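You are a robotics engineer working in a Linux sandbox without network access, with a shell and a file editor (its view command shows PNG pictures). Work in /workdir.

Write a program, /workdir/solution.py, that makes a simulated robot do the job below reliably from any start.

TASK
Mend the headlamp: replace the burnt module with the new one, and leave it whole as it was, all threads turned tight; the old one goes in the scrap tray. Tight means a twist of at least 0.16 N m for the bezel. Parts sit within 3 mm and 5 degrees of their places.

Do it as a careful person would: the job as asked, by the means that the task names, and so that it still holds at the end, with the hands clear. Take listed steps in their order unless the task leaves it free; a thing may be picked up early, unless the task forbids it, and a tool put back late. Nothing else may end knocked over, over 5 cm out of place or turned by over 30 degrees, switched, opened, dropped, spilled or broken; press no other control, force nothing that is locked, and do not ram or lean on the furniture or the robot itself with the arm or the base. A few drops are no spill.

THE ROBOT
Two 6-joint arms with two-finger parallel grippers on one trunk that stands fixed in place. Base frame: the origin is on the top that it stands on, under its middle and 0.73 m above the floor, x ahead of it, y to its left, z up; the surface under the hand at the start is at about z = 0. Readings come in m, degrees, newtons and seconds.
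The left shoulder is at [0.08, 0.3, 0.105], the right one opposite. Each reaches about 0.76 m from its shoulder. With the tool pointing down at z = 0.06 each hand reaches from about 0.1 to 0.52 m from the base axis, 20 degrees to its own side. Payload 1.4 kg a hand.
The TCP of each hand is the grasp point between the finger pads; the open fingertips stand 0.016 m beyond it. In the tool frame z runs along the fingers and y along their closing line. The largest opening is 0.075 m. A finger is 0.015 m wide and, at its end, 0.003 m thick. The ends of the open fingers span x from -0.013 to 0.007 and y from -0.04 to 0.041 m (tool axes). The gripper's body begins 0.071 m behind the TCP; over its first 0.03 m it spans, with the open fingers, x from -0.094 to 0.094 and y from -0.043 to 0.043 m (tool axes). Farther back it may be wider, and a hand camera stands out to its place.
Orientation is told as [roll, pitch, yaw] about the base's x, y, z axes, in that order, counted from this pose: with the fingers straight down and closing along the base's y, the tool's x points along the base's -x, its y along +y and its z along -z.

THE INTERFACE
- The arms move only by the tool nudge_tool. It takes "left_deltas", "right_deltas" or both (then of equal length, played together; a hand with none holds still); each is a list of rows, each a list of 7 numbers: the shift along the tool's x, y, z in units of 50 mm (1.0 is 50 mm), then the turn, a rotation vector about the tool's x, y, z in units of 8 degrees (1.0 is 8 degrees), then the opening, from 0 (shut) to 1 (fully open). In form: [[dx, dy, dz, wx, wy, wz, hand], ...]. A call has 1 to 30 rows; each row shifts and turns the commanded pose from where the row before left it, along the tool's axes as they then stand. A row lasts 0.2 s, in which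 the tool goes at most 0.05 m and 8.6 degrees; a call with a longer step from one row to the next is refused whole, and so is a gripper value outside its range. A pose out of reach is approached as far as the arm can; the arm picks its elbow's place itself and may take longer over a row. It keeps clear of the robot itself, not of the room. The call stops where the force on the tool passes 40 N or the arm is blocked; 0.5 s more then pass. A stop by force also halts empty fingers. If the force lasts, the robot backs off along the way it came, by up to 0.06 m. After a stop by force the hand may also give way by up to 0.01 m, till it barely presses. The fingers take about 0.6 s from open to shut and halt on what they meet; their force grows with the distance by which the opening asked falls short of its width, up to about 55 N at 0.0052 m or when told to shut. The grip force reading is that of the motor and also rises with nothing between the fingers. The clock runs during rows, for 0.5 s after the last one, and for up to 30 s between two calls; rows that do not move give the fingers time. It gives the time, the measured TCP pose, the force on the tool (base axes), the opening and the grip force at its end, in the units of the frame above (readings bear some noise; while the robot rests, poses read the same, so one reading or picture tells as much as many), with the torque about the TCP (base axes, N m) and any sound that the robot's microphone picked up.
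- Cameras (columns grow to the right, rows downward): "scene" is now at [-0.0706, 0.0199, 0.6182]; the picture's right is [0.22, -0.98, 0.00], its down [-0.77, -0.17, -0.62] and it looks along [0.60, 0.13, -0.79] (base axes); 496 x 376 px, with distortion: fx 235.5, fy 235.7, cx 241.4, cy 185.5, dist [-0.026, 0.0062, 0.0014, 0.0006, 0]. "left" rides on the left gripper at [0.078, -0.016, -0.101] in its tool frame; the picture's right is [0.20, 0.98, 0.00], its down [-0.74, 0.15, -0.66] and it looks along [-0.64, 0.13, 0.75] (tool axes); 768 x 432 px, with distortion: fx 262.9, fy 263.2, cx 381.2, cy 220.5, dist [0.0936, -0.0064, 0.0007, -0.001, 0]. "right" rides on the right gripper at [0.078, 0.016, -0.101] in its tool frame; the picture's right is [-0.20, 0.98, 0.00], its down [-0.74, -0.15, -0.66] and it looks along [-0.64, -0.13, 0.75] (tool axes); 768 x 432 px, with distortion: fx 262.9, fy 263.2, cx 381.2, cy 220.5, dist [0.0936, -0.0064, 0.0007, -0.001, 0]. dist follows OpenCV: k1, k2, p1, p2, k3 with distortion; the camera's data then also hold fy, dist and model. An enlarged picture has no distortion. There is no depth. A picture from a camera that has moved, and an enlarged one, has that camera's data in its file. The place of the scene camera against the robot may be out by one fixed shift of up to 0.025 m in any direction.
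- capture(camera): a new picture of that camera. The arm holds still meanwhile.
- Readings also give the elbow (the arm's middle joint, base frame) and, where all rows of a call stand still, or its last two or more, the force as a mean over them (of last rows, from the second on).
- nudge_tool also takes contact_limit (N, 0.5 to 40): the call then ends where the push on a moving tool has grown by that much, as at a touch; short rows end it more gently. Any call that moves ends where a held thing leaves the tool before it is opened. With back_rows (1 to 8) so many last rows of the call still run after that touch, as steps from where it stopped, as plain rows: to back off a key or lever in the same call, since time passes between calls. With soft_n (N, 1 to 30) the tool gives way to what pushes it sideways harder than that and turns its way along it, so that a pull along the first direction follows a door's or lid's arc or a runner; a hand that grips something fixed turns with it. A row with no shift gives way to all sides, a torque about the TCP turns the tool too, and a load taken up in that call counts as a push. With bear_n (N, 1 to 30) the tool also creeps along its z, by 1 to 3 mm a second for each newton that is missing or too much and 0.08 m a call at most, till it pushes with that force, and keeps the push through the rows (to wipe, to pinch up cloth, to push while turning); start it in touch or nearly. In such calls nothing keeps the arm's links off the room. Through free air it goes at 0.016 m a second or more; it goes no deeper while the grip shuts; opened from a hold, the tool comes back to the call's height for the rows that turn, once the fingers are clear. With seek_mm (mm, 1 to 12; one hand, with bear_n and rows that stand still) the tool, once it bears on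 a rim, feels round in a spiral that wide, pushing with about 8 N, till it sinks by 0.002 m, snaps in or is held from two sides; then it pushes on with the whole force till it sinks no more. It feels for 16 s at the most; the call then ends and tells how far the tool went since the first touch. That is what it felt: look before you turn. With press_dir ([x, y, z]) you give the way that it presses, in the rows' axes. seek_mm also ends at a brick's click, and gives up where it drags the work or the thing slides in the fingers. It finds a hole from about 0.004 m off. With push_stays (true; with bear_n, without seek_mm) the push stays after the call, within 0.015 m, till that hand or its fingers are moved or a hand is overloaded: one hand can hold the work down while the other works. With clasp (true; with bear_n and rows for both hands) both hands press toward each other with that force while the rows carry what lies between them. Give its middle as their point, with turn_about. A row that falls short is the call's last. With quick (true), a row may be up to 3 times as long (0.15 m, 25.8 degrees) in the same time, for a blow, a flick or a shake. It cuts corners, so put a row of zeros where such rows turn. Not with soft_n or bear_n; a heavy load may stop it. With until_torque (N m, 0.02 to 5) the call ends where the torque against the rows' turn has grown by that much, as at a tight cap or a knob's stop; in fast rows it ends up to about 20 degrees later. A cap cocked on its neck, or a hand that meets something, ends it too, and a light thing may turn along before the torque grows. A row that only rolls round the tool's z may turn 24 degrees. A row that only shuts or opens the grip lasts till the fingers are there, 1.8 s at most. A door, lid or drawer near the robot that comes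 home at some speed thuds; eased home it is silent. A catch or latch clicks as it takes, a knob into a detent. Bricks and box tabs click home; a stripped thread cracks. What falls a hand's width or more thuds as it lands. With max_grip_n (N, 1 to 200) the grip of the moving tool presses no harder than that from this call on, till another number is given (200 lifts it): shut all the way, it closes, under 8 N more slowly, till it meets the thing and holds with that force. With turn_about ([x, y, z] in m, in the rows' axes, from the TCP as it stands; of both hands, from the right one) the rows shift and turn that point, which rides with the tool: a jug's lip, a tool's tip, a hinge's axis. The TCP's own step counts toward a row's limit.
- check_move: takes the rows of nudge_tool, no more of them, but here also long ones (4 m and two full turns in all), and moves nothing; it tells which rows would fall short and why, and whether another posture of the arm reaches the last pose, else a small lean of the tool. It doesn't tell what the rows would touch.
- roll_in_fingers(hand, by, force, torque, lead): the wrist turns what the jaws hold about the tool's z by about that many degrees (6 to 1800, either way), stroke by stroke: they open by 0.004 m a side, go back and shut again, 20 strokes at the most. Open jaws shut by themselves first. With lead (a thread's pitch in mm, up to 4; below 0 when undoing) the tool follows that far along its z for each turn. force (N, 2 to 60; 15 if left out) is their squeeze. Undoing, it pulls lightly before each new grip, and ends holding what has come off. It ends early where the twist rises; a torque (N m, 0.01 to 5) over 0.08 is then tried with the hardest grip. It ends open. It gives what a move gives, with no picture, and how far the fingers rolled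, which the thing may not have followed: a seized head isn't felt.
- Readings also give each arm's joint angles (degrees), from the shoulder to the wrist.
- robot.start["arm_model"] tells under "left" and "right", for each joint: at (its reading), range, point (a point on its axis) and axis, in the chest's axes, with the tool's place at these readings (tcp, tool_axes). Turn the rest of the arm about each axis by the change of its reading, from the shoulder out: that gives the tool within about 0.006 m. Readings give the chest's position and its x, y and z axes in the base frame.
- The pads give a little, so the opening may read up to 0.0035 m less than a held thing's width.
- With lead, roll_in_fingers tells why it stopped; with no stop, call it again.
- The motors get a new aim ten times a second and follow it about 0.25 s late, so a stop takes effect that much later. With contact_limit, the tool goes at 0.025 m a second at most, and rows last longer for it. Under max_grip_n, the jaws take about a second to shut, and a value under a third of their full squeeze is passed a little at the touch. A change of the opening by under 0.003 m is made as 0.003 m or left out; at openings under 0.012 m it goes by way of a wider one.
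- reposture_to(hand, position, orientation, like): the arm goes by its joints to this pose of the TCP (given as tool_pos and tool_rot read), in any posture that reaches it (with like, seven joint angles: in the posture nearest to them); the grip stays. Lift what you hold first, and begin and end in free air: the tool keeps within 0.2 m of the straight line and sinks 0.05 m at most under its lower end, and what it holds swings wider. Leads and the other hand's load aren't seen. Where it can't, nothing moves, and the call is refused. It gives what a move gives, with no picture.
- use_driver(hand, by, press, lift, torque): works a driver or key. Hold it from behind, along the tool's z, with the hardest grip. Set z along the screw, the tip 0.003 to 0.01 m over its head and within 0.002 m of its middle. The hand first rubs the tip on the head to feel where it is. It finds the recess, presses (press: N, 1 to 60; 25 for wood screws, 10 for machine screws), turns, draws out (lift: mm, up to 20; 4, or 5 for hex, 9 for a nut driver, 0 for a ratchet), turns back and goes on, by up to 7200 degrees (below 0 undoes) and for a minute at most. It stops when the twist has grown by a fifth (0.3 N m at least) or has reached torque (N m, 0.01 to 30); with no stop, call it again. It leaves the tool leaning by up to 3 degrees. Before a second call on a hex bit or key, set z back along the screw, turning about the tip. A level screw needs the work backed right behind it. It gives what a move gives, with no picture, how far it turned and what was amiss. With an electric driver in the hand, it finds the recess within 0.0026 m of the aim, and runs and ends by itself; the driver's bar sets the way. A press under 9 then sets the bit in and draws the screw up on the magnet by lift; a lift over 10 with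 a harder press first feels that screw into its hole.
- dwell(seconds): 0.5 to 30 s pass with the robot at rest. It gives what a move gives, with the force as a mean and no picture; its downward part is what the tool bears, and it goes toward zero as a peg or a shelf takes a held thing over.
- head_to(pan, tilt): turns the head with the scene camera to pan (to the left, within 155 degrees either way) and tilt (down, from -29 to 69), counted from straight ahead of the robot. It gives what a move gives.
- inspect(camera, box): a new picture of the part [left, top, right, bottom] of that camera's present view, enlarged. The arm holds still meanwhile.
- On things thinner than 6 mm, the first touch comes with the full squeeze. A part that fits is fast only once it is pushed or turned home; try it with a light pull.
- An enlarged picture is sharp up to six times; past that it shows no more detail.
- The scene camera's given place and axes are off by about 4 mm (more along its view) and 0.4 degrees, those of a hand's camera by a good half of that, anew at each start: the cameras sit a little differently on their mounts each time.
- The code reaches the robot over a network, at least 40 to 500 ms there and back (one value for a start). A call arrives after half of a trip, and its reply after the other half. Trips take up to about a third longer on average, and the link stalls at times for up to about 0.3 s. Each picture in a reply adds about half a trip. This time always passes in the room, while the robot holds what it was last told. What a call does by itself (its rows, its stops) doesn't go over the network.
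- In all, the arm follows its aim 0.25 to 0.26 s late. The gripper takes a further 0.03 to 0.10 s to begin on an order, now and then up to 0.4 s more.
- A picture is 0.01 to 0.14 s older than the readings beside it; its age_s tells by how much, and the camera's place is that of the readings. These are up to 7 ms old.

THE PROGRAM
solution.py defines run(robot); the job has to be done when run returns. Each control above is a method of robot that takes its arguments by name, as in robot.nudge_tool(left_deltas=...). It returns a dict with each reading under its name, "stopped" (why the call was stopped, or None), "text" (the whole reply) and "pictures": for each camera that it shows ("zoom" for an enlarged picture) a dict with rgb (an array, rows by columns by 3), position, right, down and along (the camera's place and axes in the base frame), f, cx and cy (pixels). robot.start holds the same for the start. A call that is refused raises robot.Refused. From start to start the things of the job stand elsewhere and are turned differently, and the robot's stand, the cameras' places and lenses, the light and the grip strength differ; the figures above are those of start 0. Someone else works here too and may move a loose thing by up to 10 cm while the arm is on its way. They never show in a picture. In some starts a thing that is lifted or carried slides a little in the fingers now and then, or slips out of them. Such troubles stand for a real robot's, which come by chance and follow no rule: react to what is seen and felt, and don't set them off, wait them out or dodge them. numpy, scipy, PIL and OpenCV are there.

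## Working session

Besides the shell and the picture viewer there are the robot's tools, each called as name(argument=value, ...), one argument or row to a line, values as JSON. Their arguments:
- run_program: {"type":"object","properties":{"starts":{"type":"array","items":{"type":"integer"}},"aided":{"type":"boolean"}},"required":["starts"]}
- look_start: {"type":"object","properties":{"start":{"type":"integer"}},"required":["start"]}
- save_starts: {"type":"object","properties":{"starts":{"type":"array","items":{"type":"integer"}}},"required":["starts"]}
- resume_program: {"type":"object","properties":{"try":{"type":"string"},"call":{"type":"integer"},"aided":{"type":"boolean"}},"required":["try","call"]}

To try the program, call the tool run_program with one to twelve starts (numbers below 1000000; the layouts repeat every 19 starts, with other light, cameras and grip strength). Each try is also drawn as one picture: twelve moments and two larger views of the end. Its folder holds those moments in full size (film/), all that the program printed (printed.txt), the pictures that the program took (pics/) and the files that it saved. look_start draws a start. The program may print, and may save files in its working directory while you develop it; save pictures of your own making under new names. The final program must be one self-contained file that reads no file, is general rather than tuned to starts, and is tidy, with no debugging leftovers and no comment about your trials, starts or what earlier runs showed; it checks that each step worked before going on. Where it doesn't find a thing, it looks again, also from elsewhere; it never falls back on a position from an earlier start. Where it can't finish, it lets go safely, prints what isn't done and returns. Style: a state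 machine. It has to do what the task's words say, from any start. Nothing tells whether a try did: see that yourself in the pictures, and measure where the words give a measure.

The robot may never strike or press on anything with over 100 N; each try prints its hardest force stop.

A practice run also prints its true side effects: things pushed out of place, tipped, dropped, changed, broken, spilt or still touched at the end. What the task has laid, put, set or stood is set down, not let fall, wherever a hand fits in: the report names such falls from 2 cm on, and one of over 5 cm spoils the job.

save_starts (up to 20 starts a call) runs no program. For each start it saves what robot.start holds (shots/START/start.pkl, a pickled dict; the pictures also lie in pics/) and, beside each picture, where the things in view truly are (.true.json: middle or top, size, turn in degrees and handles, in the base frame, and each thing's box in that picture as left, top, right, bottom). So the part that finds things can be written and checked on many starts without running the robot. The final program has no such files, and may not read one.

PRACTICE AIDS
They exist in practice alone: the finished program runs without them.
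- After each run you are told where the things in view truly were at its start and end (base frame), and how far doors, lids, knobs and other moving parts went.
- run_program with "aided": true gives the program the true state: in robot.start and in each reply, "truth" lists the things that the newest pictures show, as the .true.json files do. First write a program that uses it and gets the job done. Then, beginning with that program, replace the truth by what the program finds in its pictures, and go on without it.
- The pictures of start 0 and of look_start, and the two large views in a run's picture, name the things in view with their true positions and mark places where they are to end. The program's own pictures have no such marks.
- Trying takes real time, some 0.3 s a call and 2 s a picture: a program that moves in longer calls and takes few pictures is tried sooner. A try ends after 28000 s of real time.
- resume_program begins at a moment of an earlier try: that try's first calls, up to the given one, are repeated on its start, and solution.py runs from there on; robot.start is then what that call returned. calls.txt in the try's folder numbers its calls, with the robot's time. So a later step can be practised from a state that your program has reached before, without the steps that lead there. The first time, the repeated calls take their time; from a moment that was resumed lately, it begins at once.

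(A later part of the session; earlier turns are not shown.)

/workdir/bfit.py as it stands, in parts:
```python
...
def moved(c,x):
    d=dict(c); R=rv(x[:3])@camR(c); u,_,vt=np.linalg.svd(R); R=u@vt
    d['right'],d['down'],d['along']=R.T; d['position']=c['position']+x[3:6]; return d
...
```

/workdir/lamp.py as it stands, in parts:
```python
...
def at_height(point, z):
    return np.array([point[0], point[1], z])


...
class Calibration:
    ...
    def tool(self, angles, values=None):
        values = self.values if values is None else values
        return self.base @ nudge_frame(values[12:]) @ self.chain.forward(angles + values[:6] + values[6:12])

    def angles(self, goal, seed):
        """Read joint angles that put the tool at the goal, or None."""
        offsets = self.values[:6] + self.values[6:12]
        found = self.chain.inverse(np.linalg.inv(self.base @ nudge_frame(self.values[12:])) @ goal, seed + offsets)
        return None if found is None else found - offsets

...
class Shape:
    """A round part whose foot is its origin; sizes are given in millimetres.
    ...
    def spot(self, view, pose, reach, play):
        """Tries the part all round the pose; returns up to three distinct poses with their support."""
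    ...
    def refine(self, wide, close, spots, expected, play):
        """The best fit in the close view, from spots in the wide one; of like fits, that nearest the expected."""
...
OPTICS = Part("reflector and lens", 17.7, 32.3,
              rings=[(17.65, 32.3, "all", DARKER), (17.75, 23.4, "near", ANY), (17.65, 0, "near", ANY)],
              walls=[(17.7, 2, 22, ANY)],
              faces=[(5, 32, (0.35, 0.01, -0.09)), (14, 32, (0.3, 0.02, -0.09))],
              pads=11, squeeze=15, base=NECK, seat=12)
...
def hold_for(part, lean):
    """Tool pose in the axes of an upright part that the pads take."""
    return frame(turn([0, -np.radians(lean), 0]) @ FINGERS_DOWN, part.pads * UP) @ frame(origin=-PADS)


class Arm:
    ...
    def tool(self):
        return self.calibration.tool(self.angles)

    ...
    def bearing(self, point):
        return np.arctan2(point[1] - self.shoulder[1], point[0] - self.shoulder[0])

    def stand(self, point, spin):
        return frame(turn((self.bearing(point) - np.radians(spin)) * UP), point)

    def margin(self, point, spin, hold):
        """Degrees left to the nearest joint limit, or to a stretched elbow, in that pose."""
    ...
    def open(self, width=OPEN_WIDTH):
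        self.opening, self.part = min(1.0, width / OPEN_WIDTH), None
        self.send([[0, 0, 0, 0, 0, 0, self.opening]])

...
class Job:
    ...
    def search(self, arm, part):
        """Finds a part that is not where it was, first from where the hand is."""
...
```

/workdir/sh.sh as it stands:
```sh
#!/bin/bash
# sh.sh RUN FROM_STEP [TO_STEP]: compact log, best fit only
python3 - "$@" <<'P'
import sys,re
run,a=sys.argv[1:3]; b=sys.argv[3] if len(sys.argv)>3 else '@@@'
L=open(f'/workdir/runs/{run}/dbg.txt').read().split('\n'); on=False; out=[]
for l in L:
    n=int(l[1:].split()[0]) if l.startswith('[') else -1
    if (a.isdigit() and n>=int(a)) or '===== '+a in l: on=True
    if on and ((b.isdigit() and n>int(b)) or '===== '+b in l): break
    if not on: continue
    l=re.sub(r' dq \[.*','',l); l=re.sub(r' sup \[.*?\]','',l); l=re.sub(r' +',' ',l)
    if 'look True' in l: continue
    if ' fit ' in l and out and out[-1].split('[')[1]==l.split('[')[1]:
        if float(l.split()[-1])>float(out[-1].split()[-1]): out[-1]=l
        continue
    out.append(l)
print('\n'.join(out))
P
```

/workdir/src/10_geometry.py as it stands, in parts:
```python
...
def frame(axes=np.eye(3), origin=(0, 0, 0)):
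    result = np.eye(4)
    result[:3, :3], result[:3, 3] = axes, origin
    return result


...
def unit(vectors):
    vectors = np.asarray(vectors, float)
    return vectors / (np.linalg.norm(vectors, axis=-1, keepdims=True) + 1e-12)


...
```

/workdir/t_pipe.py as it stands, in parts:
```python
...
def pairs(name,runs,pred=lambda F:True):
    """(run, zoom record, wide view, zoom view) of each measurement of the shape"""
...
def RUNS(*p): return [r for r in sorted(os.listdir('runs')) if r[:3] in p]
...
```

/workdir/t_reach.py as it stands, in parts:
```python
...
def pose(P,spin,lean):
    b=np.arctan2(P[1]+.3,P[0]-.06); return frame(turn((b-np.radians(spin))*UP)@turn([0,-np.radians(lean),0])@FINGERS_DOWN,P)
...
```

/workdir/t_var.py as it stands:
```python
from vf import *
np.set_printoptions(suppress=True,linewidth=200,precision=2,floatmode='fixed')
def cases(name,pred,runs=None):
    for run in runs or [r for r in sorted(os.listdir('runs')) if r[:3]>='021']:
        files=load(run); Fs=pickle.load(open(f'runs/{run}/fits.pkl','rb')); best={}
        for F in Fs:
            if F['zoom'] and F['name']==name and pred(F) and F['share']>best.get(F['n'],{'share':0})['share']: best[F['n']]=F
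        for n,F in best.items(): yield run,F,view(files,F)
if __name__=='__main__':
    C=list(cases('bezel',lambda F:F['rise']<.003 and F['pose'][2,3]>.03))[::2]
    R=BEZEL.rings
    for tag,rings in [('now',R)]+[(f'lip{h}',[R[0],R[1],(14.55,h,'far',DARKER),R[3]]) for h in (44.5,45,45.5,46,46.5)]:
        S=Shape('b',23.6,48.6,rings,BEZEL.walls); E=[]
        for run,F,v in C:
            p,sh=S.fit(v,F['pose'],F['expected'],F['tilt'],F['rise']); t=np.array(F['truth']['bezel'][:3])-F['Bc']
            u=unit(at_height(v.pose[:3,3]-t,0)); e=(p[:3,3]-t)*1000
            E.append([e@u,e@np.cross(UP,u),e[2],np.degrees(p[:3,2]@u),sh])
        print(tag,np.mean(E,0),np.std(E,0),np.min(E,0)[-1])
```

```bash
cd /workdir && cat t_slide.py; for r in 022 024 028 029; do python3 t_slide.py $r 2>&1 | tail -15; done; cat runs/029_start213/calls.txt | sed -n 205,212p | cut -c1-200; ls runs/029_start213 | head -30
```

```text
from t_var import *
for run in [r for r in sorted(os.listdir('runs')) if r[:3]>=sys.argv[1]]:
    best={}
    for F in pickle.load(open(f'runs/{run}/fits.pkl','rb')):
        if F['zoom'] and F['tilt']>.05 and F['name']!='burnt module' and F['share']>best.get(F['n'],{'share':0})['share']: best[F['n']]=F
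    o=[]
    for n,F in best.items():
        d=np.linalg.inv(F['expected'])@F['pose']; t=np.degrees(np.arccos(min(1,d[2,2])))
        if (np.linalg.norm(d[:3,3])>.002 or t>2) and F['share']>.56: o.append(f"{n}:{F['name'][:4]} {(d[:3,3]*1000).round(1)} t{t:.1f} s{F['share']:.2f}")
    print(run,len(best),o)
022_start10 30 []
022_start13 16 ['229:beze [ 1.70  0.70 -0.90] t0.5 s0.59']
022_start14 16 []
022_start16 17 []
022_start18 5 []
022_start4 17 []
022_start5 24 ['109:beze [-0.40 -0.40 -9.60] t0.6 s0.71', '132:refl [-0.50  0.40 -0.70] t4.7 s0.61', '194:new  [-1.50  0.40  1.30] t0.8 s0.60', '201:new  [ 1.70 -0.40 -1.40] t0.9 s0.89', '207:new  [-1.50  0.40  1.30] t0.9 s0.63', '214:new  [ 1.80 -0.50 -1.50] t1.0 s0.88', '242:refl [ 0.00  0.00 -2.70] t0.4 s0.78']
022_start7 17 []
022_start8 18 []
022_start9 16 []
Traceback (most recent call last):
  File "/workdir/t_slide.py", line 4, in <module>
    for F in pickle.load(open(f'runs/{run}/fits.pkl','rb')):
                         ~~~~^^^^^^^^^^^^^^^^^^^^^^^^^^^^^
FileNotFoundError: [Errno 2] No such file or directory: 'runs/023_start18/fits.pkl'
024_start200 15 []
024_start201 1 ['116:beze [-2.00 -0.30 -3.40] t0.1 s0.79']
024_start202 17 []
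024_start203 14 []
024_start204 15 []
024_start205 17 []
024_start206 19 []
025_start201 0 []
026_start201 0 []
027_start11 11 ['215:lens [-1.40  0.30  1.70] t1.3 s0.68', '219:lens [ 1.50 -0.30 -1.70] t1.5 s0.99']
Traceback (most recent call last):
  File "/workdir/t_slide.py", line 5, in <module>
    if F['zoom'] and F['tilt']>.05 and F['name']!='burnt module' and F['share']>best.get(F['n'],{'share':0})['share']: best[F['n']]=F
       ~^^^^^^^^
KeyError: 'zoom'
Traceback (most recent call last):
  File "/workdir/t_slide.py", line 5, in <module>
    if F['zoom'] and F['tilt']>.05 and F['name']!='burnt module' and F['share']>best.get(F['n'],{'share':0})['share']: best[F['n']]=F
       ~^^^^^^^^
KeyError: 'zoom'
Traceback (most recent call last):
  File "/workdir/t_slide.py", line 5, in <module>
    if F['zoom'] and F['tilt']>.05 and F['name']!='burnt module' and F['share']>best.get(F['n'],{'share':0})['share']: best[F['n']]=F
       ~^^^^^^^^
KeyError: 'zoom'
205 348.4 s capture
206 348.9 s inspect
207 352.7 s nudge_tool
208 355.1 s nudge_tool
209 355.4 s capture
210 355.9 s inspect
211 356.4 s capture
212 356.9 s inspect
calls.txt
dbg.txt
film
film.png
fits.pkl
pics
printed.txt
shakes.pkl
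solution.py
state_0_SURVEY.pkl
state_111_PARK_OPTICS.pkl
state_136_SCRAP_OLD.pkl
state_160_FIT_NEW.pkl
state_196_FIT_OPTICS.pkl
state_21_UNSCREW.pkl
state_257_FIT_OPTICS.pkl
state_257_RECOVER.pkl
state_288_FIT_OPTICS.pkl
state_288_RECOVER.pkl
state_314_FIT_OPTICS.pkl
state_314_RECOVER.pkl
state_340_FIT_OPTICS.pkl
state_340_RECOVER.pkl
state_366_RECOVER.pkl
state_80_PARK_BEZEL.pkl
```

```bash
cd /workdir && cat > t_slip.py <<'EOF'
import re,os,sys,numpy as np
# truth-based slide/slip events while a part is held
def nums(s): return np.array([float(x) for x in re.findall(r'-?\d+\.?\d*',s)])
for run in sorted(os.listdir('runs')):
    if run[:3] not in sys.argv[1:] or not os.path.exists(f'runs/{run}/dbg.txt'): continue
    T={};held=None;o=[];part=None;step=None;last=None;k=0;moved=[]
    for l in open(f'runs/{run}/dbg.txt'):
        if not l.startswith('['): continue
        n=int(l[1:].split()[0])
        if '=====' in l: step=l.split()[-1]
        m=re.search(r'PLAN (.*) (left|right)',l)
        if m: part=m[1].replace(' and lens','')
        m=re.search(r'TRUTH (.*?) \[(.*?)\] tilt (\d+)',l)
        if m:
            p=nums(m[2])
            if m[1] in T and not held and np.linalg.norm(p-T[m[1]][0])>15 and m[1] not in ('burnt module',): moved.append(f"{n}:{m[1]} moved {np.linalg.norm(p-T[m[1]][0]):.0f}")
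            T[m[1]]=(p,int(m[3]),n)
        m=re.search(r'\] (move|shake|close|open) (\w) foot \[(.*?)\]',l)
        if not m: 
            if ' fit ' in l: last=None
            continue
        if m[1]=='close' and step not in('UNSCREW','TIGHTEN'): held=m[2];last=0;k=0;tl=0
        elif m[1]=='open': held=None
        elif held==m[2] and part in T and T[part][2]>=n:
            k+=1; d=(T[part][0]-nums(m[3]))[2]
            if abs(d-(last or 0))>3.5 or T[part][1]>tl+3: o.append(f"{n}:{step} move{k} {part[:6]} dz{d:.0f} t{T[part][1]} z{T[part][0][2]:.0f}")
            last=d; tl=max(tl,T[part][1])
    if o or moved: print(run,o[:4],moved[:4])
EOF
python3 t_slip.py 021 022 024 028 029
```

```text
022_start0 ['318:FIT_BEZEL move4 bezel dz-4 t3 z89'] []
022_start18 ['131:PARK_OPTICS move1 reflec dz-15 t6 z53', '134:PARK_OPTICS move2 reflec dz-71 t72 z0', '135:PARK_OPTICS move3 reflec dz-32 t90 z-4'] ['168:new module moved 64']
022_start5 ['106:PARK_BEZEL move4 bezel dz-9 t1 z87', '129:PARK_OPTICS move2 reflec dz-7 t0 z62', '133:PARK_OPTICS move4 reflec dz-5 t4 z14', '159:SCRAP_OLD move2 burnt  dz4 t0 z72'] []
024_start11 ['160:SCRAP_OLD move2 burnt  dz4 t1 z75'] []
024_start201 ['114:PARK_BEZEL move1 bezel dz-4 t1 z61'] []
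024_start206 [] ['185:new module moved 21', '186:new module moved 48']
028_start201 ['173:SCRAP_OLD move2 burnt  dz4 t0 z72'] []
029_start211 ['201:FIT_NEW move3 new mo dz-6 t1 z63'] []
029_start213 ['208:FIT_OPTICS move1 reflec dz-30 t4 z40'] ['284:lens moved 25']
029_start215 ['168:SCRAP_OLD move3 burnt  dz-1 t1 z24', '213:FIT_OPTICS move1 reflec dz-7 t5 z61', '218:FIT_OPTICS move2 reflec dz-6 t5 z64', '223:FIT_OPTICS move4 reflec dz-6 t5 z63'] []
029_start217 ['190:FIT_NEW move2 new mo dz-4 t0 z65'] []
029_start218 ['621:FIT_BEZEL move18 bezel dz-6 t3 z47'] ['237:bezel moved 43']
```

```bash
cd /workdir && cat > t_snap.py <<'EOF'
import pickle,sys,numpy as np,lamp
from lamp import *
np.set_printoptions(suppress=True,linewidth=200,precision=1,floatmode='fixed')
SHAPES={s.name:s for s in vars(lamp).values() if isinstance(s,Shape)}
def load(path):
    class Up(pickle.Unpickler):
        def persistent_load(s,p): return None if p=='robot' else SHAPES[p]
    return Up(open('/workdir/runs/'+path,'rb')).load()
EOF
python3 - <<'EOF'
from t_snap import *
job,g=load('029_start207/state_217_FIT_OPTICS.pkl')
a=job.arms[0]
print(np.degrees(a.chain.limits).T, np.degrees(a.calibration.values[:6]), np.degrees(a.chain.home))
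for lean in (0,10,18):
  for z in (.055,.07,.087,.0953,.11):
    print(lean,z,[round(a.margin(at_height(job.lamp,z),s,hold_for(OPTICS,lean)),1) for s in (0,30,60,90,100,-30,-60,-90,-100)])
for z in (.055,.07,.087,.0953):
    p=at_height(job.lamp,z); seed=np.r_[a.bearing(p),a.chain.home[1:5],0]
    print(np.degrees(a.calibration.angles(a.stand(p,0)@hold_for(OPTICS,0),seed)))
EOF
./sh.sh 029_start207 FIT_OPTICS FIT_BEZEL | cut -c1-170 | grep -v TRUTH | head -24
```

```text
[[-148.0  -88.0    2.0  -88.0    2.0 -118.0]
 [ 173.0  118.0  175.0   88.0  178.0  118.0]] [ 0.4  0.0  0.4  4.4 -0.1 -1.0] [ 0.5 25.2 78.7 76.7 89.5  0.6]
0 0.055 [np.float64(15.0), np.float64(15.8), np.float64(-189.8), np.float64(-161.1), np.float64(-151.1), np.float64(16.0), np.float64(18.4), np.float64(21.1), np.float64(21.9)]
0 0.07 [np.float64(11.4), np.float64(12.3), np.float64(-189.8), np.float64(-161.1), np.float64(-151.1), np.float64(12.5), np.float64(15.0), np.float64(17.7), np.float64(18.6)]
0 0.087 [np.float64(7.1), np.float64(8.1), np.float64(-189.8), np.float64(-161.1), np.float64(-151.1), np.float64(8.3), np.float64(11.0), np.float64(13.9), np.float64(14.7)]
0 0.0953 [np.float64(4.9), np.float64(5.9), np.float64(-189.8), np.float64(-161.1), np.float64(-151.1), np.float64(6.1), np.float64(8.9), np.float64(11.9), np.float64(12.8)]
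0 0.11 [np.float64(0.6), np.float64(1.8), np.float64(-189.8), np.float64(-161.1), np.float64(-151.1), np.float64(2.1), np.float64(5.2), np.float64(8.4), np.float64(9.3)]
10 0.055 [np.float64(23.2), np.float64(23.2), np.float64(-186.5), np.float64(-156.5), np.float64(-146.3), np.float64(23.2), np.float64(23.3), np.float64(20.2), np.float64(17.7)]
10 0.07 [np.float64(21.6), np.float64(21.6), np.float64(-186.5), np.float64(-156.5), np.float64(-146.3), np.float64(21.6), np.float64(21.7), np.float64(16.9), np.float64(15.2)]
10 0.087 [np.float64(19.6), np.float64(19.6), np.float64(-186.5), np.float64(-156.5), np.float64(-146.3), np.float64(19.6), np.float64(18.0), np.float64(13.0), np.float64(11.3)]
10 0.0953 [np.float64(18.5), np.float64(18.6), np.float64(-186.5), np.float64(-156.5), np.float64(-146.3), np.float64(18.6), np.float64(16.0), np.float64(11.0), np.float64(9.3)]
10 0.11 [np.float64(16.5), np.float64(16.2), np.float64(-186.5), np.float64(-156.5), np.float64(-146.3), np.float64(16.0), np.float64(12.4), np.float64(7.5), np.float64(5.7)]
18 0.055 [np.float64(29.0), np.float64(28.3), np.float64(-184.1), np.float64(-152.6), np.float64(-142.1), np.float64(28.2), np.float64(26.0), np.float64(18.9), np.float64(13.4)]
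18 0.07 [np.float64(27.5), np.float64(26.8), np.float64(-184.1), np.float64(-152.6), np.float64(-142.1), np.float64(26.7), np.float64(24.5), np.float64(15.5), np.float64(11.7)]
18 0.087 [np.float64(25.7), np.float64(25.0), np.float64(-184.1), np.float64(-152.6), np.float64(-142.1), np.float64(24.8), np.float64(22.6), np.float64(11.6), np.float64(7.7)]
18 0.0953 [np.float64(24.8), np.float64(24.0), np.float64(-184.1), np.float64(-152.6), np.float64(-142.1), np.float64(23.9), np.float64(21.1), np.float64(9.6), np.float64(5.8)]
18 0.11 [np.float64(23.0), np.float64(22.2), np.float64(-184.1), np.float64(-152.6), np.float64(-142.1), np.float64(22.1), np.float64(17.6), np.float64(6.0), np.float64(2.1)]
[50.8 37.3 64.9 73.0 90.1  2.2]
[50.8 37.5 61.2 76.6 90.1  2.2]
[50.8 38.1 56.3 80.9 90.1  2.2]
[50.8 38.6 53.5 83.1 90.1  2.1]
[217 299s] ===== FIT_OPTICS
[217 299s] PLAN reflector and lens left lean 0 0
[218 305s] move r foot [ 318.5 -393.7 148.8] tilt 0.2 spin 0 err [ 0.9 2.6 -1.2] F [-0.7, 0.0, -0.7] tw 0.03 w 0.0408
[219 308s] move l foot [394.5 79.3 71.0] tilt 0.5 spin 0 err [ 0.2 -0.6 2.6] F [2.7, -2.0, 1.6] tw 0.03 w 0.0408
[220 309s] open l foot [394.4 79.6 70.9] tilt 0.5 spin 0 err [ 0.1 -0.3 2.4] F [-0.9, -0.1, 0.0] tw -0.01 w 0.0638 0.1
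[222 309s] fit reflector and lens [394.0 80.1 11.5] tilt [-0.1 -0.0] share 0.78
[223 310s] move l foot [393.3 80.3 73.1] tilt 0.3 spin 0 err [-0.7 0.4 1.4] F [-1.7, 2.0, -0.3] tw -0.03 w 0.0638
[224 313s] move l foot [394.0 80.3 13.7] tilt 0.4 spin 0 err [-0.1 0.4 1.7] F [-0.3, -0.5, 0.1] tw -0.03 w 0.0638
[225 315s] shake l foot [394.2 80.5 11.9] tilt 0.2 spin 0 err [ 0.2 0.6 -0.1] F [-2.7, 0.3, -0.4] tw 0.01 w 0.0638
[227 315s] fit reflector and lens [394.8 80.2 11.5] tilt [-0.4 -0.0] share 0.89
[228 319s] close l foot [395.2 79.3 11.1] tilt 0.1 spin 0 err [ 0.2 0.8 -0.2] F [0.8, -0.4, 0.0] tw 0.0 w 0.0342 10.1
[229 321s] move l foot [395.2 79.5 70.9] tilt 0.3 spin 0 err [ 0.4 -0.5 1.5] F [-5.1, 2.7, -2.3] tw -0.03 w 0.0342
[231 321s] fit reflector and lens [395.9 80.3 71.9] tilt [-0.5 0.2] share 0.90
[233 321s] fit reflector's foot [395.4 80.4 72.3] tilt [-0.4 0.3] share 0.97
[234 323s] move l foot [319.9 -1.0 69.0] tilt 0.2 spin 0 err [-0.2 -1.4 -0.5] F [-1.0, 1.3, -0.9] tw 0.0 w 0.0342
[235 324s] move l foot [320.0 -0.5 71.4] tilt 0.2 spin 0 err [-0.1 -0.8 1.4] F [-0.9, 2.8, -2.3] tw -0.03 w 0.0342
[236 327s] shake l foot [319.8 -0.1 69.1] tilt 0.2 spin 0 err [-0.1 -0.6 -0.9] F [-1.1, 1.3, -1.3] tw 0.0 w 0.0342
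[238 327s] fit reflector and lens [319.5 0.7 69.1] tilt [ 0.2 -0.3] share 0.96
[238 327s] fit neck [320.0 -0.2 43.4] tilt [-0.3 0.0] share 0.95
[239 329s] move l foot [318.4 1.0 59.3] tilt 0.2 spin 0 err [-1.7 1.3 6.3] F [2.1, -1.5, 4.8] tw 0.03 w 0.0342
[241 329s] fit reflector and lens [319.0 1.4 60.2] tilt [-2.2 2.5] share 0.81
[242 332s] shake l foot [320.4 0.2 56.0] tilt 0.4 spin 0 err [0.2 0.6 3.0] F [0.9, -0.8, 1.9] tw -0.01 w 0.034
[244 332s] fit reflector and lens [321.0 -0.2 55.7] tilt [-0.6 0.8] share 0.78
[245 334s] open l foot [321.0 -0.2 55.7] tilt 1.0 spin 0 err [0.2 0.6 3.0] F [0.4, -0.8, 1.0] tw -0.01 w 0.051 0.1
```

```bash
cd /workdir && python3 - <<'EOF'
from t_snap import *
job,g=load('029_start207/state_248_FIT_BEZEL.pkl')
a=job.arms[0]
for k in ('goal','command','angles'): print(k,np.degrees(getattr(a,k)))
print(a.spin, np.degrees(a.calibration.values[:12]), a.calibration.values[12:]*1000)
print(a.calibration.tool(a.goal)@np.linalg.inv(a.hold)*1000)
job,g=load('029_start207/state_217_FIT_OPTICS.pkl')
a=job.arms[0]
for s in (0,30,60,90,-60,-100):
    p=at_height(job.lamp,.055); seed=np.r_[a.bearing(p),a.chain.home[1:5],np.radians(s)]
    print(s,np.degrees(seed),np.degrees(a.calibration.angles(a.stand(p,s)@hold_for(OPTICS,0),seed)))
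print(a.chain.axes, a.chain.points*1000)
EOF
python3 - <<'EOF'
import pickle,numpy as np
np.set_printoptions(suppress=True,linewidth=200,precision=1,floatmode='fixed')
for s in pickle.load(open('/workdir/runs/029_start207/shakes.pkl','rb'))[-4:]: print(s[:3],*[np.degrees(x) for x in s[3:]])
EOF
```

```text
goal [51.0 45.2 43.4 90.7 89.9  2.3]
command [51.0 45.9 42.8 87.5 90.0  2.4]
angles [51.0 44.9 43.0 82.7 90.0  2.3]
0 [ 0.4  0.1  0.1  4.5  0.2 -1.0 -0.1  0.0 -0.0 -0.1  0.0 -0.0] [-0.6 -1.2 -1.9  3.8  9.3 -2.7]
[[ 643.5  765.4   -4.3  -42.7]
 [-765.4  643.5    1.6   -0.4]
 [   3.9    2.3 1000.0   95.8]
 [   0.0    0.0    0.0 1000.0]]
0 [-50.0  25.2  78.7  76.7  89.5   0.0] [50.8 37.3 64.9 73.0 90.1  2.2]
30 [-50.0  25.2  78.7  76.7  89.5  30.0] [ 53.9  35.9  67.2  72.2  90.1 -24.7]
60 [-50.0  25.2  78.7  76.7  89.5  60.0] [ 56.4  32.0  73.4  69.9  90.1 307.8]
90 [-50.0  25.2  78.7  76.7  89.5  90.0] [ 57.7  26.7  81.4  67.2  90.1 279.1]
-60 [-50.0  25.2  78.7  76.7  89.5 -60.0] [45.3 31.6 74.1 69.6 90.1 56.6]
-100 [ -50.0   25.2   78.7   76.7   89.5 -100.0] [44.1 24.3 84.8 66.1 90.1 95.5]
[[ 0.0  0.0 -1.0]
 [ 0.0  1.0  0.0]
 [ 0.0  1.0  0.0]
 [ 0.0  1.0  0.0]
 [ 1.0 -0.0 -0.0]
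 [ 0.0  0.0  1.0]] [[ 60.1 299.8  64.1]
 [ 80.1 299.6 105.0]
 [192.3 298.7 344.0]
 [444.6 296.6 343.6]
 [483.4 296.3 269.2]
 [443.6 296.3 234.3]]
(208, 'right', True) [48.8 28.8 76.7 64.3 87.5 -0.9] [48.6 28.9 76.9 64.1 87.6 -0.9] [48.8 28.8 76.7 64.3 87.5 -0.9]
(225, 'left', False) [34.7 38.0 73.8 63.4 90.0  2.3] [34.5 37.9 73.9 63.4 89.8  2.3] [34.7 38.0 73.8 63.4 90.0  2.3]
(236, 'left', True) [50.8 37.9 60.9 76.8 89.7  2.2] [50.9 38.2 60.6 77.0 89.8  2.5] [50.8 37.9 60.9 76.8 89.7  2.2]
(242, 'left', True) [51.0 41.9 58.9 77.8 89.7  2.2] [51.0 41.4 59.0 77.8 89.9  2.2] [51.0 41.9 58.9 77.8 89.7  2.2]
```

```bash
cd /workdir && cat vf.py | head -40; grep -E "^\[(258|261|264) " runs/029_start218/dbg.txt | grep neck; python3 vf.py 029_start218 258 261
```

```text
"""python3 vf.py run n1 n2 ... : draws the fits of these calls"""
from t_cal import *
import sys,os,lamp
SH={s.name:s for s in vars(lamp).values() if isinstance(s,Shape)}
def load(run):
    calls=[l.split() for l in open(f'/workdir/runs/{run}/calls.txt')]; ns=[int(c[0]) for c in calls if c[-1] in('capture','inspect')]
    fs=sorted((f for f in glob.glob(f'/workdir/runs/{run}/pics/*.png') if not os.path.basename(f).startswith('000')),key=lambda f:int(os.path.basename(f).split('_')[0]))
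    return dict(zip(ns[len(ns)-len(fs):],fs))
def pic(f):
    p=json.load(open(f[:-4]+'.json')); p['rgb']=cv2.imread(f)[...,::-1]; return p
def view(files,F):
    v=View(pic(files[F['n']])); v.pose=F['cam']; v.hidden=np.resize(np.unpackbits(F["hidden"]),v.hidden.size).reshape(v.hidden.shape).copy(); return v
def draw(v,sh,pose,im=None):
    im=np.clip(v.rgb*(1-.25*v.hidden[...,None]),0,255).astype(np.uint8).copy() if im is None else im
    pts,ways,r=sh.outline(pose,v.pose[:3,3],8); px,n=v.normals(apply(pose,pts),ways@pose[:3,:3].T); f,cl=v.edges(px,n,3,r)
    for p,g,c,s in zip(px,f,cl,v.shows(px)):
        m=np.linalg.norm(p-g)
        if s: cv2.circle(im,tuple(np.round(p*16).astype(int)),16,(0,255,0) if c and m<1 else (255,255,0) if c else (255,0,0),-1,cv2.LINE_AA,4)
    return im
if __name__=='__main__':
    ims=[]
    for a in sys.argv[1:]:
        if '_' in a: run=a; files=load(run); Fs=pickle.load(open(f'runs/{run}/fits.pkl','rb')); continue
        n=int(a); im=None
        for F in Fs:
            if F['n']==n: im=draw(view(files,F),SH[F['name']],F['pose'],im)
        ims.append(pic(files[n])['rgb'].copy() if im is None else im)
    mont(ims,'pics/m.png',2)
[258 363s]     fit neck's foot [ 270.5 -100.2   42.7] tilt [-0.0 -0.0] sup [0.85, 0.74, 0.74] share 1.00
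[258 363s]     fit neck's foot [ 270.5 -100.2   42.7] tilt [-0.0 -0.0] sup [0.85, 0.74, 0.74] share 1.00
[258 363s]     fit neck's foot [ 270.5 -100.2   42.7] tilt [-0.0 -0.0] sup [0.85, 0.74, 0.74] share 1.00
[261 367s]     fit neck's foot [ 270.7 -100.5   42.8] tilt [-0.0 -0.0] sup [0.85, 0.8, 0.75] share 0.88
[261 367s]     fit neck's foot [ 270.7 -100.5   42.8] tilt [-0.0 -0.0] sup [0.85, 0.8, 0.75] share 0.85
[261 367s]     fit neck's foot [ 274.2 -100.3   42.2] tilt [-0.1  0.0] sup [0.85, 0.8, 0.75] share 0.93
[264 370s]     fit neck's foot [ 270.6 -100.3   42.9] tilt [-0.0 -0.0] sup [0.86, 0.78, 0.76] share 0.76
[264 370s]     fit neck's foot [ 271.3 -101.3   42.8] tilt [-0.0  0.0] sup [0.86, 0.78, 0.76] share 0.31
[264 370s]     fit neck's foot [ 270.6 -100.3   42.9] tilt [-0.0 -0.0] sup [0.86, 0.78, 0.76] share 0.76
[264 370s]     fit neck's foot [ 274.0 -100.1   41.9] tilt [-0.1  0.0] sup [0.86, 0.78, 0.76] share 0.93
[264 370s]     fit neck's foot [ 270.6 -100.3   43.0] tilt [-0.0 -0.0] sup [0.86, 0.78, 0.76] share 0.81
```

```bash
cd /workdir && sed -i "s/if F\['n'\]==n: im=/if F['name']!='stays' and F['n']==n: im=/" vf.py && python3 vf.py 029_start218 258 261 && python3 -c "
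import cv2
from vf import *
f=load('029_start218'); a=cv2.imread('pics/m.png'); b=np.hstack([cv2.imread(f[258]),cv2.imread(f[261])]); b=cv2.resize(b,(a.shape[1],a.shape[0])); cv2.imwrite('pics/m.png',np.vstack([a,b]))"
```

```text
(no output)
```

View /workdir/pics/m.png

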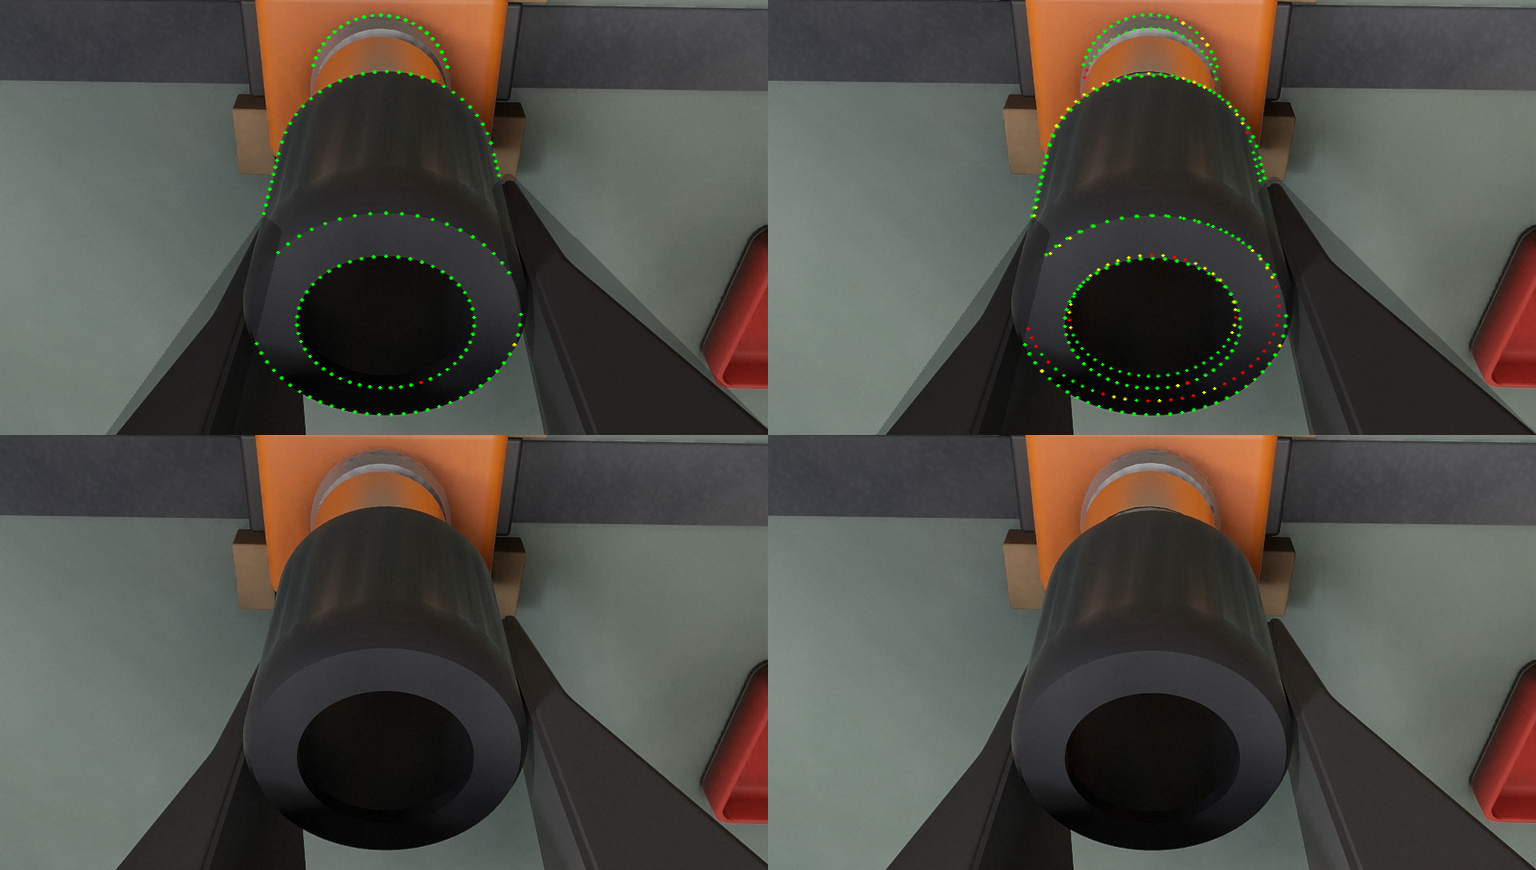

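```bash
cd /workdir && cat t_pipe.py t_bz.py
```

```text
from t_var import *
def pairs(name,runs,pred=lambda F:True):
    """(run, zoom record, wide view, zoom view) of each measurement of the shape"""
    for run in runs:
        if not os.path.exists(f'runs/{run}/fits.pkl'): continue
        files=load(run); Fs=[F for F in pickle.load(open(f'runs/{run}/fits.pkl','rb')) if F['name']==name]; best={}; wide={F['n']:F for F in Fs if not F['zoom']}
        for Fz in Fs:
            if Fz['zoom'] and Fz['share']>best.get(Fz['n'],{'share':-1})['share']: best[Fz['n']]=Fz
        for n,Fz in best.items():
            Fz['run']=run; m=max((k for k in wide if k<n),default=None)
            if m and pred(Fz): yield run,Fz,view(files,wide[m]),view(files,Fz)
def RUNS(*p): return [r for r in sorted(os.listdir('runs')) if r[:3] in p]
def pipe(S,F,w,z,reach=.005):
    play=HELD if F['tilt']>.05 else STANDING; ex=F['expected']
    reach=max(reach,np.abs(F['pose'][:2,3]-ex[:2,3]).max()+.002)
    p,sh=S.refine(w,z,S.spot(w,ex,reach,play),ex,play)
    return (ex if p is None else p),sh
def truth_of(F,name): return np.array(F['truth'][name][:3])-F['Bc']
def report(V,C,name,seat):
    G={}
    for run,F,w,z in C:
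        for tag,S in V.items():
            t=truth_of(F,name); p,sh=pipe(S,F,w,z)
            u=unit(at_height(z.pose[:3,3]-t,0)); e=(p[:3,3]-t)*1000; d=np.linalg.norm(z.pose[:3,3]-t)
            key=('held' if F['tilt']>.05 else 'free')+('-seat' if abs(t[2]-seat)<.004 else '')+('-far' if d>.17 else '')
            G.setdefault((key,tag),[]).append([e@u,e@np.cross(UP,u),e[2],np.degrees(p[:3,2]@u),sh])
    for k,E in sorted(G.items()): print(k[1],k[0].ljust(14),len(E),np.mean(E,0),np.std(E,0),'min',np.min(E,0)[-1].round(2))
from t_pipe import *
import random; random.seed(0)
C=pairs('bezel',RUNS('022','024'),lambda F:not(F['run']=='024_start201' and F['n']>116) and random.random()<(.25 if F['share']<.55 else .13))
def S(rings,o): return Shape('b',23.6,48.8,rings,[(23.65,3,40,o)])
foot=(23.6,0,'near',ANY); inn=(14.7,48.8,'near',ANY); inf=(14.6,48.8,'far',BRIGHTER); top=(22.25,48.6,'far',BRIGHTER)
V={'now':BEZEL,'any':S([foot,inn,inf,top],ANY),
   'any+near':S([foot,inn,inf,top,(22.25,48.6,'near',ANY)],ANY),
   'allany':S([foot,(14.65,48.8,'all',ANY),(22.25,48.6,'all',ANY)],ANY)}
report(V,C,'bezel',.046)
```

```bash
cd /workdir && cat > t_nf.py <<'EOF'
from t_pipe import *
foot=(19.0,0,'near',REDDER)
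def S(*r): return Shape('n',19,7,list(r))
V={'foot':S(foot),'+top':S(foot,(17.7,6.9,'near',ANY)),'+topD':S(foot,(17.7,6.9,'near',DARKER)),'+topR':S(foot,(17.7,6.9,'near',REDDER))}
G={};rng=np.random.default_rng(0);cnt={}
for run,F,w,z in pairs("neck's foot",RUNS('022','024','028','029'),lambda F:F['expected'][2,3]>.04):
    cnt[run]=cnt.get(run,0)+1
    if cnt[run]>5: continue
    N=[f for f in pickle.load(open(f'runs/{run}/fits.pkl','rb')) if f['name']=='neck' and f['zoom'] and f['share']>.85 and f['n']<F['n']]
    if not N or F['n']<N[-1]['n'] or F['n']<200: continue
    ref=N[-1]['pose'][:3,3]; u=unit(at_height(z.pose[:3,3]-ref,0))
    for off in (0,-.003):
      ex=frame(origin=at_height(ref+off*u,BODY_TOP))
      for tag,s in V.items():
        p,sh=s.refine(w,z,s.spot(w,ex,.005,STANDING),ex,STANDING)
        e=(p[:3,3]-ref)*1000 if p is not None else np.zeros(3)
        G.setdefault((off,tag),[]).append([e@u,e@np.cross(UP,u),e[2],sh])
        if np.hypot(*e[:2])>2 or sh<.6: print(run,F['n'],off,tag,e.round(1),round(sh,2))
for k,E in G.items(): print(k,len(E),np.mean(E,0),np.std(E,0),np.min(E,0)[-1].round(2))
EOF
time python3 t_nf.py | tail -60
```

```text
022_start9 240 0 +topR [-3.30 -1.90  0.10] 0.51
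022_start9 240 -0.003 +topD [ 0.00  0.30 -1.00] 0.59
022_start9 240 -0.003 +topR [-3.30 -1.90  0.10] 0.51
022_start9 243 0 +topR [-3.20 -1.90  0.30] 0.51
022_start9 243 -0.003 +topR [-3.20 -1.90  0.30] 0.49
022_start9 246 0 +topR [-3.30 -1.70  0.20] 0.49
022_start9 246 -0.003 +topR [-3.30 -1.70  0.20] 0.49
024_start12 252 0 +topD [-3.90  2.90  0.60] 0.51
024_start12 252 -0.003 +topD [-4.00  3.00  0.60] 0.53
024_start17 251 0 +topD [ 0.30 -0.10 -0.70] 0.41
024_start17 251 0 +topR [-3.20 -1.90 -0.10] 0.42
024_start17 251 -0.003 +top [-0.20  0.10 -0.50] 0.59
024_start17 251 -0.003 +topD [ 0.30 -0.10 -0.70] 0.41
024_start200 230 -0.003 +topD [-0.10 -0.10  0.30] 0.56
024_start202 246 -0.003 +topD [ 4.50  3.20 -1.40] 0.73
024_start206 271 0 +topR [-3.00  1.60  0.10] 0.42
024_start206 271 -0.003 +topR [-3.00  1.60  0.10] 0.41
028_start18 259 0 +topD [-0.10  0.20 -0.50] 0.58
028_start18 259 0 +topR [-3.60 -1.90  0.80] 0.53
028_start18 259 -0.003 +topD [-0.00  0.20 -0.60] 0.58
028_start201 267 -0.003 +topD [-3.60 -3.40  1.00] 0.54
028_start201 270 -0.003 +topD [-3.70 -3.10  0.80] 0.54
029_start208 255 0 +topD [-0.30  0.10 -0.50] 0.57
029_start208 255 0 +topR [-3.90 -1.80  0.60] 0.55
029_start208 255 -0.003 +topD [-0.30  0.10 -0.50] 0.57
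029_start208 258 0 +topR [-3.80 -1.90  0.60] 0.49
029_start208 258 -0.003 +topD [-0.10  1.00  0.20] 0.59
029_start209 253 0 +topD [0.70 1.70 1.20] 0.57
029_start209 253 -0.003 +topD [0.70 1.70 1.20] 0.57
029_start209 256 0 +topD [0.80 1.80 1.20] 0.6
029_start209 256 -0.003 +topD [0.80 1.80 1.20] 0.6
029_start209 259 0 +topD [ 0.10  0.90 -0.00] 0.51
029_start209 259 -0.003 +topD [0.90 1.80 1.10] 0.52
029_start212 257 0 +topD [-1.90 -3.10  0.80] 0.48
029_start212 260 0 +topD [-1.80 -3.00  0.90] 0.47
029_start212 263 0 +topD [-1.90 -3.30  1.20] 0.54
029_start212 263 -0.003 +topR [-1.90 -3.30  1.20] 0.54
029_start215 336 0 +topD [ 0.10  0.00 -0.20] 0.56
029_start215 336 0 +topR [-3.30  1.40  0.10] 0.39
029_start215 336 -0.003 +topD [ 0.10  0.00 -0.20] 0.56
029_start215 339 0 +topD [ 0.20 -0.20 -0.70] 0.58
029_start215 339 0 +topR [-3.40  1.40  0.30] 0.38
029_start215 339 -0.003 +topD [ 0.20 -0.20 -0.70] 0.58
029_start216 260 0 +topR [-3.10 -1.80  0.10] 0.45
029_start216 260 -0.003 +topR [-3.10 -1.80  0.10] 0.45
029_start218 264 0 foot [ 3.70  0.50 -1.20] 0.93
029_start218 274 0 foot [ 3.70  0.50 -1.30] 0.95
029_start218 274 -0.003 foot [ 3.70  0.50 -1.30] 0.95
029_start218 274 -0.003 +top [3.10 0.20 0.20] 0.82
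029_start218 277 0 foot [ 3.40  0.70 -1.30] 0.9
029_start218 277 -0.003 foot [ 3.40  0.70 -1.30] 0.93
029_start218 277 -0.003 +top [2.70 0.30 0.40] 0.83
(0, 'foot') 71 [-0.31 -0.12 -0.23  0.96] [0.73 0.40 0.37 0.04] 0.88
(0, '+top') 71 [-0.09 -0.15 -0.18  0.87] [0.26 0.43 0.37 0.09] 0.6
(0, '+topD') 71 [ 0.07 -0.14 -0.15  0.66] [1.01 0.47 0.50 0.11] 0.39
(0, '+topR') 71 [ 0.83 -0.11  0.02  0.76] [1.65 0.42 0.38 0.18] 0.35
(-0.003, 'foot') 71 [-0.27 -0.11 -0.23  0.96] [0.61 0.40 0.35 0.05] 0.81
(-0.003, '+top') 71 [-0.18 -0.14 -0.16  0.87] [0.53 0.43 0.38 0.09] 0.59
(-0.003, '+topD') 71 [-0.11 -0.16 -0.16  0.66] [1.39 0.48 0.54 0.10] 0.41
(-0.003, '+topR') 71 [ 0.44 -0.13 -0.08  0.79] [1.31 0.42 0.39 0.15] 0.36
real	0m44.978s
user	0m44.079s
sys	0m0.577s
```

```bash
cd /workdir && cat > t_share.py <<'EOF'
import pickle,os,sys,numpy as np
G={}
for run in sorted(os.listdir('runs')):
    if run[:3] not in sys.argv[1:] or not os.path.exists(f'runs/{run}/fits.pkl'): continue
    best={}
    for F in pickle.load(open(f'runs/{run}/fits.pkl','rb')):
        if F.get('zoom') and F['share']>best.get((F['n'],F['name']),{'share':-1})['share']: best[F['n'],F['name']]=F
    for F in best.values(): G.setdefault((F['name'],'held' if F['tilt']>.05 else 'free'),[]).append((round(float(F['share']),2),run[4:].replace('start',''),F['n']))
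for k,v in sorted(G.items()):
    s=np.array([x[0] for x in v]); low={}
    for x in sorted(v):
        if x[0]<.7: low.setdefault(x[1],[]).append(f'{x[2]}:{x[0]}')
    print(k,len(v),np.percentile(s,[5,25,50]).round(2),{r:(l if len(l)<5 else l[:3]+[len(l)]) for r,l in low.items()})
EOF
python3 t_share.py 028 029; grep -c nospot runs/02[89]*/dbg.txt
```

```text
('bezel', 'free') 435 [0.82 0.89 0.92] {}
('bezel', 'held') 175 [0.83 0.9  0.94] {}
('burnt module', 'free') 54 [0.91 0.94 0.97] {}
('burnt module', 'held') 31 [0.96 0.98 0.98] {}
('lens', 'free') 3 [0.2  0.22 0.24] {'213': ['324:0.19', '298:0.24', '350:0.27']}
('lens', 'held') 5 [0.87 0.97 0.99] {}
('neck', 'free') 67 [0.87 0.94 0.96] {'213': ['239:0.17']}
("neck's foot", 'free') 71 [0.88 0.9  0.93] {}
('new module', 'free') 62 [0.96 0.97 0.99] {}
('new module', 'held') 55 [0.92 0.94 0.97] {}
('reflector', 'free') 3 [0.29 0.36 0.46] {'213': ['322:0.27', '348:0.46', '296:0.48']}
('reflector', 'held') 1 [0.37 0.37 0.37] {'213': ['274:0.37']}
('reflector and lens', 'free') 113 [0.67 0.85 0.89] {'213': ['344:0.17', '318:0.19', '292:0.24', 6], '15': ['220:0.66']}
('reflector and lens', 'held') 125 [0.36 0.66 0.91] {'213': ['320:0.19', '210:0.23', '346:0.23', 15], '215': ['241:0.36', '235:0.4', '261:0.4', 21]}
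("reflector's foot", 'free') 31 [0.75 0.97 1.  ] {'213': ['272:0.33'], '215': ['217:0.6']}
runs/028_start15/dbg.txt:7
runs/028_start18/dbg.txt:7
runs/028_start201/dbg.txt:5
runs/029_start207/dbg.txt:3
runs/029_start208/dbg.txt:6
runs/029_start209/dbg.txt:3
runs/029_start210/dbg.txt:5
runs/029_start211/dbg.txt:3
runs/029_start212/dbg.txt:3
runs/029_start213/dbg.txt:96
runs/029_start214/dbg.txt:7
runs/029_start215/dbg.txt:7
runs/029_start216/dbg.txt:3
runs/029_start217/dbg.txt:3
runs/029_start218/dbg.txt:6
```

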